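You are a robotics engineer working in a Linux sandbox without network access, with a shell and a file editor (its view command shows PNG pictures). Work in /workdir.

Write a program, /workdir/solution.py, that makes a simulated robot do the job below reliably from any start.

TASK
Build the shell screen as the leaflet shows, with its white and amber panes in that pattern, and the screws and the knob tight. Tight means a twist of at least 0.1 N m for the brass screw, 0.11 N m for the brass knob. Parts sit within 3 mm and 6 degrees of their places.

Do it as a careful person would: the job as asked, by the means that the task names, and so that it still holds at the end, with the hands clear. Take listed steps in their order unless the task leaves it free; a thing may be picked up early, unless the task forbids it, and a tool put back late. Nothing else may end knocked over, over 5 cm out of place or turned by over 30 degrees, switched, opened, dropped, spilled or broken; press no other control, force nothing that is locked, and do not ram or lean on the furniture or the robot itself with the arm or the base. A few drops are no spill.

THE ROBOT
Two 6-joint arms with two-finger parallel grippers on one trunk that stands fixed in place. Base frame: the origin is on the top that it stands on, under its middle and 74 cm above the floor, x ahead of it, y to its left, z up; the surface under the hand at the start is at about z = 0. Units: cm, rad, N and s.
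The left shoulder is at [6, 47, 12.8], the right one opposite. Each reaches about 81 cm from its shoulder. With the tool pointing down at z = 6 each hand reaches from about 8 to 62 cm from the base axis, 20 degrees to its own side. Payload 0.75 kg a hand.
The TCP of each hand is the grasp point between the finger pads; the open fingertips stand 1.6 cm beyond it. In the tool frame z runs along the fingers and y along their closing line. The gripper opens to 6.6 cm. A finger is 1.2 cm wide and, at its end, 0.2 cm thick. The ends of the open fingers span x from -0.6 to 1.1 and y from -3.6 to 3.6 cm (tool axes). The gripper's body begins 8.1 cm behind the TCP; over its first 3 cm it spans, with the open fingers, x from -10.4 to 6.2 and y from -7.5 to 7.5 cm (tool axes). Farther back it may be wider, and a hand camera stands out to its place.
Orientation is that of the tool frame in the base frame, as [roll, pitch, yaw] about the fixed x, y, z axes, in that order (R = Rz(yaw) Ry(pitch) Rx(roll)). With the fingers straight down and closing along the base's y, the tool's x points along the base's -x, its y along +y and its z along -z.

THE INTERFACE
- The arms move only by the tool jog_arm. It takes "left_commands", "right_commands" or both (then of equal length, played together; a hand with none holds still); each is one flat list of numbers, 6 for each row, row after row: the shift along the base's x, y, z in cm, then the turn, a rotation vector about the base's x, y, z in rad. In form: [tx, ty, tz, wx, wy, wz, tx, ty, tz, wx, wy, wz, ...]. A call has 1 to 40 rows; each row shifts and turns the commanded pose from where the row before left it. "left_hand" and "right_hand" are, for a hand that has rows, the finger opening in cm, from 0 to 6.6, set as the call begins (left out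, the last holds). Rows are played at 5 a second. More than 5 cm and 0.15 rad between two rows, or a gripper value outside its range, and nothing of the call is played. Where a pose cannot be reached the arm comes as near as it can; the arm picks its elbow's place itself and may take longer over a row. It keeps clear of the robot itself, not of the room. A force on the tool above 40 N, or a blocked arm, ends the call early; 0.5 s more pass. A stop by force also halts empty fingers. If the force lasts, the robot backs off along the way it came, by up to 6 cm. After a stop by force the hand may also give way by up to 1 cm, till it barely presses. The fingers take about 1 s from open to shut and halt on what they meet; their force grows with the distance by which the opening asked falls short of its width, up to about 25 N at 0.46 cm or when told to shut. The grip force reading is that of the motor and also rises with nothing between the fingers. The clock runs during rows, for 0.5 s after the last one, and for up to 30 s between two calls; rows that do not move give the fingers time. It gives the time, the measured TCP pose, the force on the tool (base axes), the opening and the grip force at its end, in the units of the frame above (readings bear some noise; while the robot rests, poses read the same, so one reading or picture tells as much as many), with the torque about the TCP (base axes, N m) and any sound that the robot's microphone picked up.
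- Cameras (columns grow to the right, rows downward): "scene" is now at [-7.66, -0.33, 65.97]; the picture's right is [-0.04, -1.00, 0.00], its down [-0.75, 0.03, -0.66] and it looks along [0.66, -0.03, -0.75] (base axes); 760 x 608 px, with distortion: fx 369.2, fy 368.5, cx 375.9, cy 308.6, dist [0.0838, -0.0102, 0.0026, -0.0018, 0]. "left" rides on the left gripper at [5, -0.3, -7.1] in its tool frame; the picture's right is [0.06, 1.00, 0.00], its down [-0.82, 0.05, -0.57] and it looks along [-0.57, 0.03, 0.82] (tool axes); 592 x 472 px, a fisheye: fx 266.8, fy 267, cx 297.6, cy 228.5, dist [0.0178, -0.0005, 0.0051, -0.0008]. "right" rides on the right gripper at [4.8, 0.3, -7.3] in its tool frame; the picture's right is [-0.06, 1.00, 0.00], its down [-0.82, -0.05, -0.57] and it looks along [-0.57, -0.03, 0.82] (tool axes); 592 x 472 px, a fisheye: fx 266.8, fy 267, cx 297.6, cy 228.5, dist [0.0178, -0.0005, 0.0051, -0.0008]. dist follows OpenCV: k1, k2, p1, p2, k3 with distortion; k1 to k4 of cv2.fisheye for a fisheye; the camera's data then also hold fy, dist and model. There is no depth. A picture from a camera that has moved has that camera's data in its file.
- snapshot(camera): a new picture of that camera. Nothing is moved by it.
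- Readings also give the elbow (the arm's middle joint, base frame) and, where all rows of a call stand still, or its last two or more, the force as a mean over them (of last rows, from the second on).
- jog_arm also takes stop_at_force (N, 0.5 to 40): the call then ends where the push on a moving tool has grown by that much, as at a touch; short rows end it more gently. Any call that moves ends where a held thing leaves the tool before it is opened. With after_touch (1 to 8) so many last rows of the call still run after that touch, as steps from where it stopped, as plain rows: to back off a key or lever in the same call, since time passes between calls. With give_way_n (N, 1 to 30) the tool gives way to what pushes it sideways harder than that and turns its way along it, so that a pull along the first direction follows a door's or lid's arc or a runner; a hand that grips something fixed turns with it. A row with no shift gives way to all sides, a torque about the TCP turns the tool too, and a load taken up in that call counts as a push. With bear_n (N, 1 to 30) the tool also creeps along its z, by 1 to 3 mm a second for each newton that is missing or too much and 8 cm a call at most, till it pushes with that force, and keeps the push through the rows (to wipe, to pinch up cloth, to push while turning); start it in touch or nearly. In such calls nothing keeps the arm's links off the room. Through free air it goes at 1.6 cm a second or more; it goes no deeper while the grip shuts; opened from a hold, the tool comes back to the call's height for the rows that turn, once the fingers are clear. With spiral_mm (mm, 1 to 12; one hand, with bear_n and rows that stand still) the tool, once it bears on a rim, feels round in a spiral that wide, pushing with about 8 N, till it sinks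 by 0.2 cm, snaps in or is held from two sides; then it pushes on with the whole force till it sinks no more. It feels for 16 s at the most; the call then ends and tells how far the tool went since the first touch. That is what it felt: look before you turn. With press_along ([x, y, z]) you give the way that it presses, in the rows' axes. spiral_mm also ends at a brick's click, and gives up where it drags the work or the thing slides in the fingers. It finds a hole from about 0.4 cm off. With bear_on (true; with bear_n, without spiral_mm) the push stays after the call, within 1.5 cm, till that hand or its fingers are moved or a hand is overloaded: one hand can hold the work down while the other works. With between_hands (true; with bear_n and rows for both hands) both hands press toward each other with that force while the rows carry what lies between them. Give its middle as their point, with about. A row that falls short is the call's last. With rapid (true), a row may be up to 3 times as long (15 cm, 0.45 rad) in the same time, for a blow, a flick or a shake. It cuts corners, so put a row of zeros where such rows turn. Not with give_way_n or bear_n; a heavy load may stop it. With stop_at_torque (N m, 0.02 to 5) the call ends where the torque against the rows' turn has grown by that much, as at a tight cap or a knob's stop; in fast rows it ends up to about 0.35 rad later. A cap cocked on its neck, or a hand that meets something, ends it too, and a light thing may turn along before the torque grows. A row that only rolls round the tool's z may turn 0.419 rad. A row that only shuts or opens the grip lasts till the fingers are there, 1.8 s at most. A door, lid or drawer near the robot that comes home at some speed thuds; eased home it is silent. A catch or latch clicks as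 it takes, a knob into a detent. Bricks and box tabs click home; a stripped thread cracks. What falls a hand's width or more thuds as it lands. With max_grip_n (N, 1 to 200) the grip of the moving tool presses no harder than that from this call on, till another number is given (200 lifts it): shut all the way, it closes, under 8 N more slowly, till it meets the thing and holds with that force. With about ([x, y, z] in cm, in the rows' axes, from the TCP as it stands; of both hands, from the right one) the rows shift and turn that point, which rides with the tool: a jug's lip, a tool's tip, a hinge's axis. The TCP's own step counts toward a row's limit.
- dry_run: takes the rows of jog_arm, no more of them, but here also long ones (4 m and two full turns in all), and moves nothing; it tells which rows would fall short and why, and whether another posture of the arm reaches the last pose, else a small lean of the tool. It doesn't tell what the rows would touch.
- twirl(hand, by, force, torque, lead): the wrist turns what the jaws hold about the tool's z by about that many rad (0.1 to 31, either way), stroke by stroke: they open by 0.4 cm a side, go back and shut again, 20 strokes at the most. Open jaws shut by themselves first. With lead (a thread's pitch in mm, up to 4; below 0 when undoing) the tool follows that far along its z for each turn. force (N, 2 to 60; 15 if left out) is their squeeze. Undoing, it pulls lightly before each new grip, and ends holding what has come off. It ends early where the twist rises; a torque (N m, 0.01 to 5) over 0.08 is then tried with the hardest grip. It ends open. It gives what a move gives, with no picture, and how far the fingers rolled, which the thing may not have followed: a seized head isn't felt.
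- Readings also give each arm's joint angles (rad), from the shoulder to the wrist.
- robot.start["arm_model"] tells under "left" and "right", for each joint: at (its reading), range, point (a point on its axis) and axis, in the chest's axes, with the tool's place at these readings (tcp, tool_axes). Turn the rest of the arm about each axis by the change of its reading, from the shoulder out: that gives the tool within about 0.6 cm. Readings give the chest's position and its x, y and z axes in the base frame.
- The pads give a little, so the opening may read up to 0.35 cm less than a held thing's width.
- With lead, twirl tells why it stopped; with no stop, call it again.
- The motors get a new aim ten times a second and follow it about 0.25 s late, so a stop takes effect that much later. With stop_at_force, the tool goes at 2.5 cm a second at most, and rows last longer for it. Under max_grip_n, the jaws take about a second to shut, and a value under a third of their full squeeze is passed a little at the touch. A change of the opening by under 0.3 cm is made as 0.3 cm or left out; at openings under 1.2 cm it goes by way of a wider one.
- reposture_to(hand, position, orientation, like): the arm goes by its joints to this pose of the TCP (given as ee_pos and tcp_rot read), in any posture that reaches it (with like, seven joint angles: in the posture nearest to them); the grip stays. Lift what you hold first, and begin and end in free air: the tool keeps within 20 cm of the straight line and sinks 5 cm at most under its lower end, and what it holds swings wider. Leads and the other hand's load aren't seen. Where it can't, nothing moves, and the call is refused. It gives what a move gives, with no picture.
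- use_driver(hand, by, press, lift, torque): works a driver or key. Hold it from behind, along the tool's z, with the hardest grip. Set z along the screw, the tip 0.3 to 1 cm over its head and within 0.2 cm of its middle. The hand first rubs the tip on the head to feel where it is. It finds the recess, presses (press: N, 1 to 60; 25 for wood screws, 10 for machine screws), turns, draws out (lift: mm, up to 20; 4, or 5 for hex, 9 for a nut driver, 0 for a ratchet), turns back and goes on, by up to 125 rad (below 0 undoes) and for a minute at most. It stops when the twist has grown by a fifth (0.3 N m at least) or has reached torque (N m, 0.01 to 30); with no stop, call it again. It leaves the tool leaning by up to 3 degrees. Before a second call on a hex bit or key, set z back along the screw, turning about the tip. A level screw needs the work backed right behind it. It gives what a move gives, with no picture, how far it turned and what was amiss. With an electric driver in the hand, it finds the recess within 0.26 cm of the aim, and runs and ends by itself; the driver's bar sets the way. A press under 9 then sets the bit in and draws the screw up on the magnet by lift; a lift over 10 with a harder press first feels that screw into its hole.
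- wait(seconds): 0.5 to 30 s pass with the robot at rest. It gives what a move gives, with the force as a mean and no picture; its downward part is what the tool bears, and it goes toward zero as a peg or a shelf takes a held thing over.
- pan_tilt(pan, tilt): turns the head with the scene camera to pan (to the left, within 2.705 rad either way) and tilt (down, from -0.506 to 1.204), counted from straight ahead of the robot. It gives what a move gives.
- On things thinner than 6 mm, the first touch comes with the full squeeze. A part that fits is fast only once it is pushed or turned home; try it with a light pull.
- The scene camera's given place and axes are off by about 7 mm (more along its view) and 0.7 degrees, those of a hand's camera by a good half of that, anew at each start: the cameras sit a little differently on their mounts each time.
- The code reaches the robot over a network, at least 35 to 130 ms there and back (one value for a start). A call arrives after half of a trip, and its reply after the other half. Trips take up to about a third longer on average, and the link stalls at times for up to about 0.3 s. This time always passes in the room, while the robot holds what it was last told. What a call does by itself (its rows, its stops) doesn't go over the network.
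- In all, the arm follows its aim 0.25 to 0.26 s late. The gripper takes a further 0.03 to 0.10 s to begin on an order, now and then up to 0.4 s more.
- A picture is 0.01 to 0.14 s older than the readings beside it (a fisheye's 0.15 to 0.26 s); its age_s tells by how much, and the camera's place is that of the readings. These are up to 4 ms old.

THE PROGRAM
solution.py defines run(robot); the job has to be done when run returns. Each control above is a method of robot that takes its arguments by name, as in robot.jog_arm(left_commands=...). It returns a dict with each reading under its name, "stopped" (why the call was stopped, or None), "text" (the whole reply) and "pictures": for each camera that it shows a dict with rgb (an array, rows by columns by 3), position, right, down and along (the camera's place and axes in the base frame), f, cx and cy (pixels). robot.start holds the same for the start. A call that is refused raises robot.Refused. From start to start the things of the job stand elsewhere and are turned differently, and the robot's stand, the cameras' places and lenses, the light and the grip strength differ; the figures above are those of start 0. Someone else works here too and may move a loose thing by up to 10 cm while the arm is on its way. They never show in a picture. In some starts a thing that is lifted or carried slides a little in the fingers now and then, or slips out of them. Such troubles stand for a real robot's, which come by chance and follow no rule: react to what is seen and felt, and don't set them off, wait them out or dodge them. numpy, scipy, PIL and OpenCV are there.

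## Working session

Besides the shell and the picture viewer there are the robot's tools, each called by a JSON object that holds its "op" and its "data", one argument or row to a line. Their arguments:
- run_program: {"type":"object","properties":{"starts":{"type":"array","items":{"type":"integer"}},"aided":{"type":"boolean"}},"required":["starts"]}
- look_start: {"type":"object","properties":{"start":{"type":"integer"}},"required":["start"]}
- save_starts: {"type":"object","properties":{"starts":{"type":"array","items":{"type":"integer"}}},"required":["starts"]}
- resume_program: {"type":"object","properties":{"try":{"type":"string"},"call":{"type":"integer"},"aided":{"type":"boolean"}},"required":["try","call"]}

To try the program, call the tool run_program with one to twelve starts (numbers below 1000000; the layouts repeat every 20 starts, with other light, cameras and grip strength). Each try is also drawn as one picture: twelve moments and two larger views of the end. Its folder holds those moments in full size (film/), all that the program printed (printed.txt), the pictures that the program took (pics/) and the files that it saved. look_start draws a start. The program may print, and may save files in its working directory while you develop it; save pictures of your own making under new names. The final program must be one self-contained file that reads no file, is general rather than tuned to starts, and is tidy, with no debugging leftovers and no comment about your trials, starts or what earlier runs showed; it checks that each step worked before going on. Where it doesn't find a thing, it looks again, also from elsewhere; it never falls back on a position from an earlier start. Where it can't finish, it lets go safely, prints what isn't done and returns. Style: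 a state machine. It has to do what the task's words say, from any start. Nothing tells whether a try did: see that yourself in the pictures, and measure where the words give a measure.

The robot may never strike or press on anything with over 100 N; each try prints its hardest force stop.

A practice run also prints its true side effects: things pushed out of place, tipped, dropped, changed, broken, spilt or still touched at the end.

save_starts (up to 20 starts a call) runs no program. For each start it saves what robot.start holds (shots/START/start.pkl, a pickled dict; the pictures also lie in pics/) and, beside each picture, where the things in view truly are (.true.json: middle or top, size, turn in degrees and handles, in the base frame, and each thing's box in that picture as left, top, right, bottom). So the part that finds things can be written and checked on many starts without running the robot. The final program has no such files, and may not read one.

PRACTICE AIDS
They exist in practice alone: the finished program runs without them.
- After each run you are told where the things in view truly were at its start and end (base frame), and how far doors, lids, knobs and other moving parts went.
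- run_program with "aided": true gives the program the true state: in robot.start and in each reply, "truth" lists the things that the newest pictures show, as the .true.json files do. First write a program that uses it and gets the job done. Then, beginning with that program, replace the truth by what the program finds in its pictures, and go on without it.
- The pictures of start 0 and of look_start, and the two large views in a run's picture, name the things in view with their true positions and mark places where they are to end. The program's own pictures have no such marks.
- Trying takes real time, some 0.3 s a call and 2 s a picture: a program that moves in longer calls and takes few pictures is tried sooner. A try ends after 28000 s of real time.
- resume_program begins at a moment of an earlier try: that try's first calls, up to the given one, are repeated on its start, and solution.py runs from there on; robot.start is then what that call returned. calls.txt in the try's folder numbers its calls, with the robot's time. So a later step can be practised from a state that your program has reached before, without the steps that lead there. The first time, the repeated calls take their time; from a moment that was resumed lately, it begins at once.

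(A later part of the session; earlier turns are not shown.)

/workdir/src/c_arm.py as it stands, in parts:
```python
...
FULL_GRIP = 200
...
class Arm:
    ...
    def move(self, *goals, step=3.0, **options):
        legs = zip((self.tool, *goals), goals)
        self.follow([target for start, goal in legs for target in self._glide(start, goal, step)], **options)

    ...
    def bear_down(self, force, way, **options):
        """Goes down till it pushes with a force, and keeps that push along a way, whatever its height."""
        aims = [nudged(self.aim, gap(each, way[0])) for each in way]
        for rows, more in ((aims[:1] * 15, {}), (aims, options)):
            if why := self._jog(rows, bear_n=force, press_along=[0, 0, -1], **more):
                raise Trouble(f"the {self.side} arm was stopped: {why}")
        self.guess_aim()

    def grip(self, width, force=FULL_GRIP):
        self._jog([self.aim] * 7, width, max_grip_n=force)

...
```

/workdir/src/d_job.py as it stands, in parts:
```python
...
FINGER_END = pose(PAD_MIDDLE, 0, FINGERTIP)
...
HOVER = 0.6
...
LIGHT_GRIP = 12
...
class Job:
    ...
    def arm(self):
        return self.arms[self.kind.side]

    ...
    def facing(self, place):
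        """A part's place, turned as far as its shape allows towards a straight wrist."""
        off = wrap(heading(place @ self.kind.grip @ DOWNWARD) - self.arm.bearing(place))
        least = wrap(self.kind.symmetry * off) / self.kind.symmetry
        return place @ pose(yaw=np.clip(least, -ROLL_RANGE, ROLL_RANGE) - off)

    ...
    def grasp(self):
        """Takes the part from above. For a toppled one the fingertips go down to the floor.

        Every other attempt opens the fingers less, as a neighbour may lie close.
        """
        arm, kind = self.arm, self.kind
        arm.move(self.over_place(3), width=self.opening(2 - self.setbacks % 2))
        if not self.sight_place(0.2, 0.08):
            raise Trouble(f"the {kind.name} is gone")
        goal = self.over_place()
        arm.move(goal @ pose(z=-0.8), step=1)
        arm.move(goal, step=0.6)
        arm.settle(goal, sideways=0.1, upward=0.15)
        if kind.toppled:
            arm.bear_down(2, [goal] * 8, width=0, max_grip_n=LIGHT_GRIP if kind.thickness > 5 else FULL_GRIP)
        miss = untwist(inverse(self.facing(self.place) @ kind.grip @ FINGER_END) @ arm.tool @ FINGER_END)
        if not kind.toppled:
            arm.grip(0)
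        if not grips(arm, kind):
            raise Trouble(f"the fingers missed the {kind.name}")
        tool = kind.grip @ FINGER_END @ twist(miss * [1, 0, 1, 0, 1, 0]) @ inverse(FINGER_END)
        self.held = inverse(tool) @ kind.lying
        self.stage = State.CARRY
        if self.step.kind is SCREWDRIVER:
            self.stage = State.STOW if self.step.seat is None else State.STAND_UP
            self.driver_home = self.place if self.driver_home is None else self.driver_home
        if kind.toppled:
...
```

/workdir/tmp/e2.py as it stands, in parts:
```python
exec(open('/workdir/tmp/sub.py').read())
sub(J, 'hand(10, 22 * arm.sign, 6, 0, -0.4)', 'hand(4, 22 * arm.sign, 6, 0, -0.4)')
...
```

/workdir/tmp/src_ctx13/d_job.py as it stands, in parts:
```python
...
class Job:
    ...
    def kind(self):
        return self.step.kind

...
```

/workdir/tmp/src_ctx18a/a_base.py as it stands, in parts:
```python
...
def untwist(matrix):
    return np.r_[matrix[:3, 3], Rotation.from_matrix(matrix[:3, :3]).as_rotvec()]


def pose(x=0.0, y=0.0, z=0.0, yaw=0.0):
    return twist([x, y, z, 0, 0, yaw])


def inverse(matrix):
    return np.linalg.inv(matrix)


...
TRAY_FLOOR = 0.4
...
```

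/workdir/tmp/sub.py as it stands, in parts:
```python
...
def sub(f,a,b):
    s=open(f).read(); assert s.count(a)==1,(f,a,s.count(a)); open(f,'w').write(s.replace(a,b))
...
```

```bash
cd /workdir; cp -r src tmp/src_ctx19a; python3 - <<'E'
exec(open('/workdir/tmp/sub.py').read())
sub(J,'''        if kind.toppled:
            arm.bear_down(2, [goal] * 8, width=0, max_grip_n=LIGHT_GRIP if kind.thickness > 5 else FULL_GRIP)
        miss = untwist(inverse(self.facing(self.place) @ kind.grip @ FINGER_END) @ arm.tool @ FINGER_END)
        if not kind.toppled:
            arm.grip(0)
''','''        force = LIGHT_GRIP if kind.thickness > 5 else FULL_GRIP
        if kind.toppled and self.place[2, 3] < TRAY_FLOOR + 0.4:
            arm.bear_down(6, [goal] * 8, width=0, max_grip_n=force)
        elif kind.toppled:
            arm.move(goal @ pose(z=HOVER + 0.2), step=0.3, touching=True)
        miss = untwist(inverse(self.facing(self.place) @ kind.grip @ FINGER_END) @ arm.tool @ FINGER_END)
        arm.grip(0, force)
''')
sub(J,'For a toppled one the fingertips go down to the floor.','For a toppled one the fingertips go down to the floor, or to its underside.')
E
grep -n "For a toppled one" src/d_job.py | awk '{print length($0)}'; cat src/b_vision.py; nproc
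```

```text
117
# ---------------------------------------------------------------------------------------------
# Vision
# ---------------------------------------------------------------------------------------------

TABLE_COLOUR = np.array([150, 183, 153], np.float32)
CELL = 0.25
HIGHEST_FLOOR = BASE_TOP + 0.5

Outline = namedtuple("Outline", "points tangents normals materials upness free")
Fit = namedtuple("Fit", "pose covariance score")
Footprint = namedtuple("Footprint", "length width height material")


def above(value, threshold, softness):
    return 0.5 + 0.5 * np.tanh((value - threshold) / (2 * softness))


def likeness(rgb, material):
    """How much colours look like a material, from 0 to 1."""
    r, g, b = np.moveaxis(rgb, -1, 0)
    red, yellow = (r - g) / (r + g + 16), (g - b) / (g + b + 16)
    if material == WOOD:
        return above(red, 0.19, 0.035)
    if material == PINE:
        return above(red, 0.015, 0.012) * above(0.19, red, 0.02) * above(yellow, 0.12, 0.03) * above(g, 55, 10)
    if material == BRASS:
        return above(yellow, 0.27, 0.04) * above(0.26, red, 0.03)
    if material == AMBER:
        return above(yellow, 0.33, 0.04) * above(0.32, red, 0.03)
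    if material == WHITE:
        return above(0.16, yellow, 0.025) * above(red, -0.04, 0.015) * above(g, 85, 12)
    if material == BLACK:
        return above(75, rgb.max(-1), 10) * above(0.25, np.abs(red), 0.04)
    if material == TABLE:
        return above(-0.05, red, 0.01)
    if material == HANDLE:
        return np.maximum(likeness(rgb, BRASS), likeness(rgb, BLACK))
    return np.ones_like(r)


def sample(image, pixels):
    """An image's values at fractional pixels."""
    flat = pixels.reshape(-1, 2).astype(np.float32)
    rows = np.r_[flat, np.zeros((-len(flat) % 1024, 2), np.float32)].reshape(-1, 1024, 2)
    values = cv2.remap(image, rows, None, cv2.INTER_LINEAR, borderMode=cv2.BORDER_REPLICATE)
    return values.reshape((-1,) + image.shape[2:])[:len(flat)].reshape(pixels.shape[:-1] + image.shape[2:])


def camera_pose(picture):
    matrix = pose(*picture["position"])
    matrix[:3, :3] = Rotation.from_matrix(np.c_[picture["right"], picture["down"], picture["along"]]).as_matrix()
    return matrix


class View:
    """A picture, balanced on the table's colour, with its lens and its camera's pose."""

    IMAGE_CIRCLE = 292

    def __init__(self, picture, camera):
        self.camera = camera
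        self.fisheye = picture["model"] == "fisheye"
        self.focal = np.array([picture["f"], picture["fy"]])
        self.centre = np.array([picture["cx"], picture["cy"]])
        self.distortion = np.array(picture["dist"], float)
        self.rgb = picture["rgb"].astype(np.float32)
        r, g, b = np.moveaxis(self.rgb, -1, 0)
        table = (g > 1.06 * r) & (g < 1.7 * r) & (g > b) & (g > 70)
        if table.mean() > 0.005:
            self.rgb *= TABLE_COLOUR / np.median(self.rgb[table], 0)
        self.hidden = np.pad(np.zeros(np.subtract(r.shape, 12), np.uint8), 6, constant_values=1)
        if self.fisheye:
            rows, columns = np.indices(r.shape)
            self.hidden[np.hypot(columns - self.centre[0], rows - self.centre[1]) > self.IMAGE_CIRCLE] = 1

    def _bend(self, x, y):
        """The lens's distortion of ideal image coordinates."""
        k, r2 = self.distortion, x * x + y * y
        if self.fisheye:
            scale = 1 + r2 * (k[0] + r2 * (k[1] + r2 * (k[2] + r2 * k[3])))
            return np.stack([x * scale, y * scale], -1)
        scale = 1 + r2 * (k[0] + r2 * (k[1] + r2 * k[4]))
        return np.stack([x * scale + 2 * k[2] * x * y + k[3] * (r2 + 2 * x * x),
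                         y * scale + 2 * k[3] * x * y + k[2] * (r2 + 2 * y * y)], -1)

    def project(self, points):
        x, y, z = np.moveaxis(carry(inverse(self.camera), points), -1, 0)
        radius = np.hypot(x, y) + 1e-9
        scale = (np.minimum(np.arctan2(radius, z), 1.6) / radius if self.fisheye
                 else 1 / np.maximum(z, radius / 2))
        return self.centre + self.focal * self._bend(x * scale, y * scale)

    def rays(self, pixels):
        wanted = (pixels - self.centre) / self.focal
        ideal = wanted.copy()
        for _ in range(10):
            ideal += wanted - self._bend(ideal[..., 0], ideal[..., 1])
        radius = np.linalg.norm(ideal, axis=-1, keepdims=True) + 1e-9
        angle = radius if self.fisheye else np.arctan(radius)
        return np.concatenate([ideal / radius * np.sin(angle), np.cos(angle)], -1) @ self.camera[:3, :3].T

    def hide(self, corners, margin=3):
        """Leaves out what lies behind a convex body."""
        shares = np.linspace(0, 1, 6)[:, None, None, None]
        pixels = self.project((corners[:, None] * shares + corners * (1 - shares)).reshape(-1, 3))
        hull = cv2.convexHull(pixels.round().astype(np.int32))
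        cv2.fillConvexPoly(self.hidden, hull, 1)
        cv2.polylines(self.hidden, [hull], True, 1, 2 * margin + 1)

    def shows(self, pixels):
        return sample(self.hidden, pixels) == 0

    def across(self, place, points, tangents):
        """Where edge points appear, and the normals of their edges there."""
        pixels = self.project(carry(place, points))
        along = self.project(carry(place, points + 0.01 * tangents)) - pixels
        return pixels, along[:, ::-1] * [-1, 1] / (np.linalg.norm(along, axis=1, keepdims=True) + 1e-12)

    def sensitivity(self, place, points, normals):
        """How far edge points move across their edges for each part of a twist of the pose."""
        points_here = carry(place, points)
        pixels = self.project(points_here)
        shift = np.stack([((self.project(points_here + 1e-3 * axis) - pixels) * normals).sum(1) / 1e-3
                          for axis in place[:3, :3].T], -1)
        return np.c_[shift, np.cross(points, shift)]


def outline(view, shape, place, others=(), spacing=2.5):
    """The edge points of a shape that a view shows, with what lies on their two sides."""
    eye = view.camera[:3, 3]
    facing = np.einsum("nij,nj->ni", shape.faces, carry(inverse(place), eye) - shape.points) > 0
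    smooth = (shape.faces[:, 0] * shape.faces[:, 1]).sum(1) > 0.8
    pixels, normals = view.across(place, shape.points, shape.tangents)
    index = np.flatnonzero(facing.any(1) & ~(smooth & facing.all(1)))
    steps = np.minimum(np.linalg.norm(np.diff(pixels[index], axis=0, prepend=0), axis=1), spacing)
    index = index[(np.diff(np.cumsum(steps) // spacing, prepend=-1) > 0)]
    index = index[view.shows(pixels[index])]
    probes = pixels[index] + np.array([-0.05, 0.05, -2, 2])[:, None, None] * normals[index]
    depth, materials, faces = (np.reshape(a, (4, len(index)) + a.shape[1:])
                               for a in cast(eye, view.rays(probes.reshape(-1, 2)), [(shape, place), *others]))

    def alike(a, b):
        return (materials[a] == materials[b]) & ((materials[a] == NOTHING) | ((faces[a] * faces[b]).sum(1) > 0.8))

    beyond = depth[:2] - np.linalg.norm(carry(place, shape.points[index]) - eye, axis=1)
    keep = (np.abs(beyond.min(0)) < 0.08) & (~alike(0, 1) | (beyond.max(0) > 1.0))
    return Outline(shape.points[index][keep], shape.tangents[index][keep], normals[index][keep],
                   materials[:2].T[keep], faces[:2, :, 2].T[keep], (alike(0, 2) & alike(1, 3))[keep])


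def silhouettes(view, edges, materials):
    """For each material: its likeness map, the edge points that bound it, and their outward normals."""
    for material in materials:
        inside = edges.materials == material
        bounds = inside.sum(1) == 1
        if bounds.any():
            outward = edges.normals[bounds] * np.where(inside[bounds, :1], 1, -1)
            yield likeness(view.rgb, material), edges.points[bounds], outward


def align_colours(view, groups, guess, covariance):
    """The pose, among random ones about a guess, whose silhouettes suit the colours best."""
    random = np.random.default_rng(0)
    count = sum(len(points) for _, points, _ in groups)
    slopes = np.concatenate([view.sensitivity(guess, points, outward) for _, points, outward in groups])
    prior = np.linalg.inv(covariance)
    tries = np.r_[np.zeros((1, 6)), random.multivariate_normal(np.zeros(6), covariance, 2000)]
    for blur in (5, 3, 2, 1.3):
        turns = Rotation.from_rotvec(tries[:, 3:]).as_matrix().transpose(0, 2, 1)
        scores = -0.004 * np.einsum("ki,ij,kj->k", tries, prior, tries)
        for image, points, outward in groups:
            soft = cv2.GaussianBlur(image, (0, 0), 0.6 * blur)
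            pixels = view.project(carry(guess, points @ turns + tries[:, None, :3]))
            inside, outside = sample(soft, pixels - blur * outward), sample(soft, pixels + blur * outward)
            scores += (inside * (1 - outside)).sum(1) / count
        best = tries[np.argsort(-scores)[:24]]
        scatter = np.linalg.inv(4 * prior + slopes.T @ slopes / count / (0.45 * blur) ** 2)
        tries = np.r_[best, np.repeat(best, 30, 0) + random.multivariate_normal(np.zeros(6), scatter, 720)]
    return guess @ twist(best[0])


def measure_edges(view, edges, place, reach):
    """The picture's edge nearest to each model edge: its pixel, its normal and its quality."""
    pixels, normals = view.across(place, edges.points, edges.tangents)
    offsets = np.arange(-reach - 2, reach + 2.01, 0.5)
    line = pixels[:, None] + offsets[:, None] * normals[:, None]
    colours = np.mean([sample(view.rgb, line + k * normals[:, None, ::-1] * [1, -1]) for k in (-1, 0, 1)], 0)
    sides, offsets = (colours[:, :-8], colours[:, 8:]), offsets[4:-4]
    contrast = np.linalg.norm(colours[:, 6:-2] - colours[:, 2:-6], axis=2)
    quality = contrast / (contrast + 20)
    for side in (0, 1):
        for material in set(edges.materials[:, side]) - {NOTHING, HOLE}:
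            here = edges.materials[:, side] == material
            quality[here] *= 0.15 + 0.85 * likeness(sides[side][here], material)
            here &= edges.materials[:, 1 - side] == NOTHING
            quality[here] *= 1 - 0.7 * likeness(sides[1 - side][here], material)
    light = np.where(edges.materials == HOLE, -2, edges.upness)
    shaded = (edges.materials[:, 0] == edges.materials[:, 1]) | (edges.materials == HOLE).any(1)
    brighter = (shaded * (light[:, 1] - light[:, 0]))[:, None]
    quality *= (np.abs(brighter) < 0.5) | ((sides[1] - sides[0]).sum(2) * brighter > 0)
    crests = quality[:, 1:-1] * (contrast[:, 1:-1] >= contrast[:, :-2]) * (contrast[:, 1:-1] > contrast[:, 2:])
    best = (crests * np.exp(-(offsets[1:-1] / reach) ** 2)).argmax(1)
    rows = np.arange(len(best))
    left, middle, right = (contrast[rows, best + k] for k in range(3))
    found = offsets[best + 1] + 0.25 * np.clip((left - right) / np.minimum(left - 2 * middle + right, -1e-6), -1, 1)
    return pixels + found[:, None] * normals, normals, crests[rows, best]


def align_edges(view, edges, place, guess, covariance):
    """Refines a pose until its edges lie on the picture's. The score is the share that does."""
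    prior = np.linalg.inv(covariance)
    for reach in (4, 3, 2):
        targets, normals, quality = measure_edges(view, edges, place, reach)
        for _ in range(4):
            slopes = view.sensitivity(place, edges.points, normals)
            misses = ((targets - view.project(carry(place, edges.points))) * normals).sum(1)
            weights = quality * np.where(edges.free, 1, 0.3) / (1 + (misses / (0.3 * reach)) ** 2)
            information = prior + slopes.T @ (slopes * weights[:, None])
            pull = slopes.T @ (weights * misses) - prior @ untwist(inverse(guess) @ place)
            place = place @ twist(np.linalg.solve(information, pull))
    telling = np.where(edges.materials[:, 0] != edges.materials[:, 1], 1, 0.2)
    score = np.average((np.abs(misses) < 1) * np.minimum(quality / 0.3, 1), weights=telling)
    return Fit(place, np.linalg.inv(information), score)


def fit(view, shape, guess, covariance, others=()):
    """Fits a shape to a view. The covariance is that of a twist in the guess's own axes."""
    materials = {material for _, material in shape.pieces} - {HOLE}
    groups = list(silhouettes(view, outline(view, shape, guess, others, spacing=5), materials))
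    stands_out = sum(len(points) for _, points, _ in groups) >= 5
    starts = (align_colours(view, groups, guess, covariance), guess) if stands_out else (guess,)
    outlines = [(outline(view, shape, start, others), start) for start in starts]
    fits = [align_edges(view, edges, start, guess, covariance) for edges, start in outlines if len(edges.points) >= 10]

    def merit(found):
        off = untwist(inverse(guess) @ found.pose)
        return found.score - 0.01 * off @ np.linalg.solve(covariance, off)

    return max(fits, key=merit, default=Fit(guess, covariance, 0.0))


def best_fit(view, shape, guesses, covariance, others=()):
    return max((fit(view, shape, guess, covariance, others) for guess in guesses), key=lambda each: each.score)


def top_view(view, image, area, height):
    """A grid over an area (x0, x1, y0, y1) at a height, and what a map of the view has there."""
    x, y = np.meshgrid(np.arange(area[0], area[1], CELL), np.arange(area[2], area[3], CELL))
    pixels = view.project(np.stack([x, y, np.full_like(x, height)], -1))
    return x, y, sample(image, pixels) * view.shows(pixels)


def peaks(x, y, values, least, apart, count):
    """The highest cells of a grid that are this far apart."""
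    for _ in range(count):
        peak = np.unravel_index(values.argmax(), values.shape)
        if values[peak] > least:
            yield peak
        values = values * (np.hypot(x - x[peak], y - y[peak]) >= apart)


def scan(view, footprint, floor, area, count):
    """Poses in an area where a low block may stand, the likeliest first."""
    length, width, height, material = footprint
    x, y, plan = top_view(view, likeness(view.rgb, material), area, floor + 0.6 * height)
    margin = 0.3 + 0.45 * height
    radius = np.ceil((np.hypot(length, width) / 2 + margin + 1.5) / CELL)
    kx, ky = np.meshgrid(*[np.arange(-radius, radius + 1) * CELL] * 2)
    yaws, scores = np.radians(np.arange(-90, 90, 4)), []
    for yaw in yaws:
        outside = np.maximum(np.abs(kx * np.cos(yaw) + ky * np.sin(yaw)) - length / 2,
                             np.abs(ky * np.cos(yaw) - kx * np.sin(yaw)) - width / 2)
        body, ring = above(0, outside, 0.1), above(outside, margin, 0.1) * above(margin + 0.8, outside, 0.1)
        scores.append(cv2.filter2D(plan, -1, body / body.sum() - 1.5 * ring / ring.sum()))
    best, turns = np.max(scores, 0), yaws[np.argmax(scores, 0)]
    return [pose(x[peak], y[peak], floor, turns[peak])
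            for peak in peaks(x, y, best, 0.15, max(length, width) / 2 + 0.5, count)]


def novelty(earlier, view):
    """How far each pixel differs from those about it in an earlier view, from 0 to 1."""
    old, new = (np.log(cv2.GaussianBlur(each.rgb, (0, 0), 0.7) + 25) for each in (earlier, view))
    near = np.ones((3, 3))
    return above(np.maximum(new - cv2.dilate(old, near), cv2.erode(old, near) - new).max(-1), 0.1, 0.02)


def silhouette_match(view, hints, hull, centres, turns, blur):
    """For each pose of a convex hull, how much of its silhouette bounds a hinted patch in a view, from 0 to 1."""
    points, tangents, faces = (each[::len(each) // 120 + 1] for each in (hull.points, hull.tangents, hull.faces))
    sights = np.einsum("kj,kji->ki", view.camera[:3, 3] - centres, turns)[:, None] - points
    which, index = np.nonzero(np.einsum("nfj,knj->knf", faces, sights).prod(2) < 0)
    outward = np.cross(tangents[index], sights[which, index])
    outward *= np.sign((outward * faces[index].sum(1)).sum(1, keepdims=True))
    probes = points[index] + np.multiply.outer((-blur, blur), outward / np.linalg.norm(outward, axis=1)[:, None])
    pixels = view.project(np.einsum("nij,pnj->pni", turns[which], probes) + centres[which])
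    softness = 0.6 * blur * view.focal[0] / np.linalg.norm(view.camera[:3, 3] - centres.mean(0))
    inside, outside = sample(cv2.GaussianBlur(np.dstack([np.log(view.rgb + 25), hints]), (0, 0), softness), pixels)
    contrast = np.linalg.norm((inside - outside)[:, :3], axis=1)
    match = np.sqrt(inside[:, 3]) * (1 - 0.25 * outside[:, 3]) * contrast / (contrast + 0.2)
    match = np.where(view.shows(pixels[0]), match, 0.2)
    return np.bincount(which, match, len(centres)) / np.maximum(np.bincount(which, None, len(centres)), 1)


def rummage(clues, corners, spot, tilt, obstacle):
    """Where the hull of some corners rests, perhaps raised and tilted by about so much. Gives a pose and a score.

    A clue is a view with a map of hints. The first one, from afar, has the thing in line with the spot.
    The thing does not reach into the obstacle (shape, pose).
    """
    random, count = np.random.default_rng(0), 3000
    middle, half = (corners.max(0) + corners.min(0)) / 2, np.ptp(corners, axis=0) / 2
    corners, sight = corners - middle, clues[0][0].camera[:3, 3] - spot
    hull, core = Shape([(corners, NOTHING)]), 0.5 * half * slab(1, 1, -1, 1)[0]
    tilts = random.normal(0, tilt, (count, 3)) * [1, 1, 0] * random.choice([0.05, 1], (count, 1))
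    turns = Rotation.from_rotvec(tilts) * Rotation.from_euler("z", random.uniform(0, 2 * np.pi, (count, 1)))
    heights = random.uniform(0, HIGHEST_FLOOR, count) - (turns.as_matrix()[:, 2] @ corners.T).min(1)
    centres = spot + np.outer((heights - spot[2]) / sight[2], sight)
    centres[:, :2] += random.normal(0, 0.5 + 0.2 * half.max(), (count, 2))
    blurs = np.geomspace(np.clip(0.15 * half.max(), 0.25, 0.6), 0.12, 8)
    for blur, kept in zip(blurs, (100, 60, 40, 30, 20, 15, 10, 1)):
        matrices = turns.as_matrix()
        scores = np.mean([silhouette_match(view, hints, hull, centres, matrices, blur if i else max(blur, 0.4))
                          for i, (view, hints) in enumerate(clues)], 0)
        foot = centres[:, 2] + (matrices[:, 2] @ corners.T).min(1)
        sunk = obstacle[0].contains(carry(inverse(obstacle[1]), core @ matrices.transpose(0, 2, 1) + centres[:, None]))
        scores -= 0.5 * sunk.mean(1) + 0.3 * np.abs(foot - foot.clip(-0.4, HIGHEST_FLOOR))
        scores -= 0.025 * (1 - matrices[:, 2, 2]) / tilt ** 2
        best = np.resize(np.argsort(-scores)[:kept], 1000)
        noise = random.normal(0, 1.3 * blur, (len(best), 6)) * random.uniform(0.2, 1, (len(best), 1))
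        noise[:kept] = 0
        centres = centres[best] + turns[best].apply(noise[:, :3] * np.maximum(1, half / 3))
        turns = turns[best] * Rotation.from_rotvec(noise[:, 3:] / np.sqrt(half @ half - half ** 2))
    return twist(np.r_[centres[0], turns[0].as_rotvec()]) @ pose(*-middle), scores.max()
2
```

```bash
cd /workdir; ./build.py; python3 -m pyflakes solution.py 2>/dev/null | head
```

```text
(no output)
```

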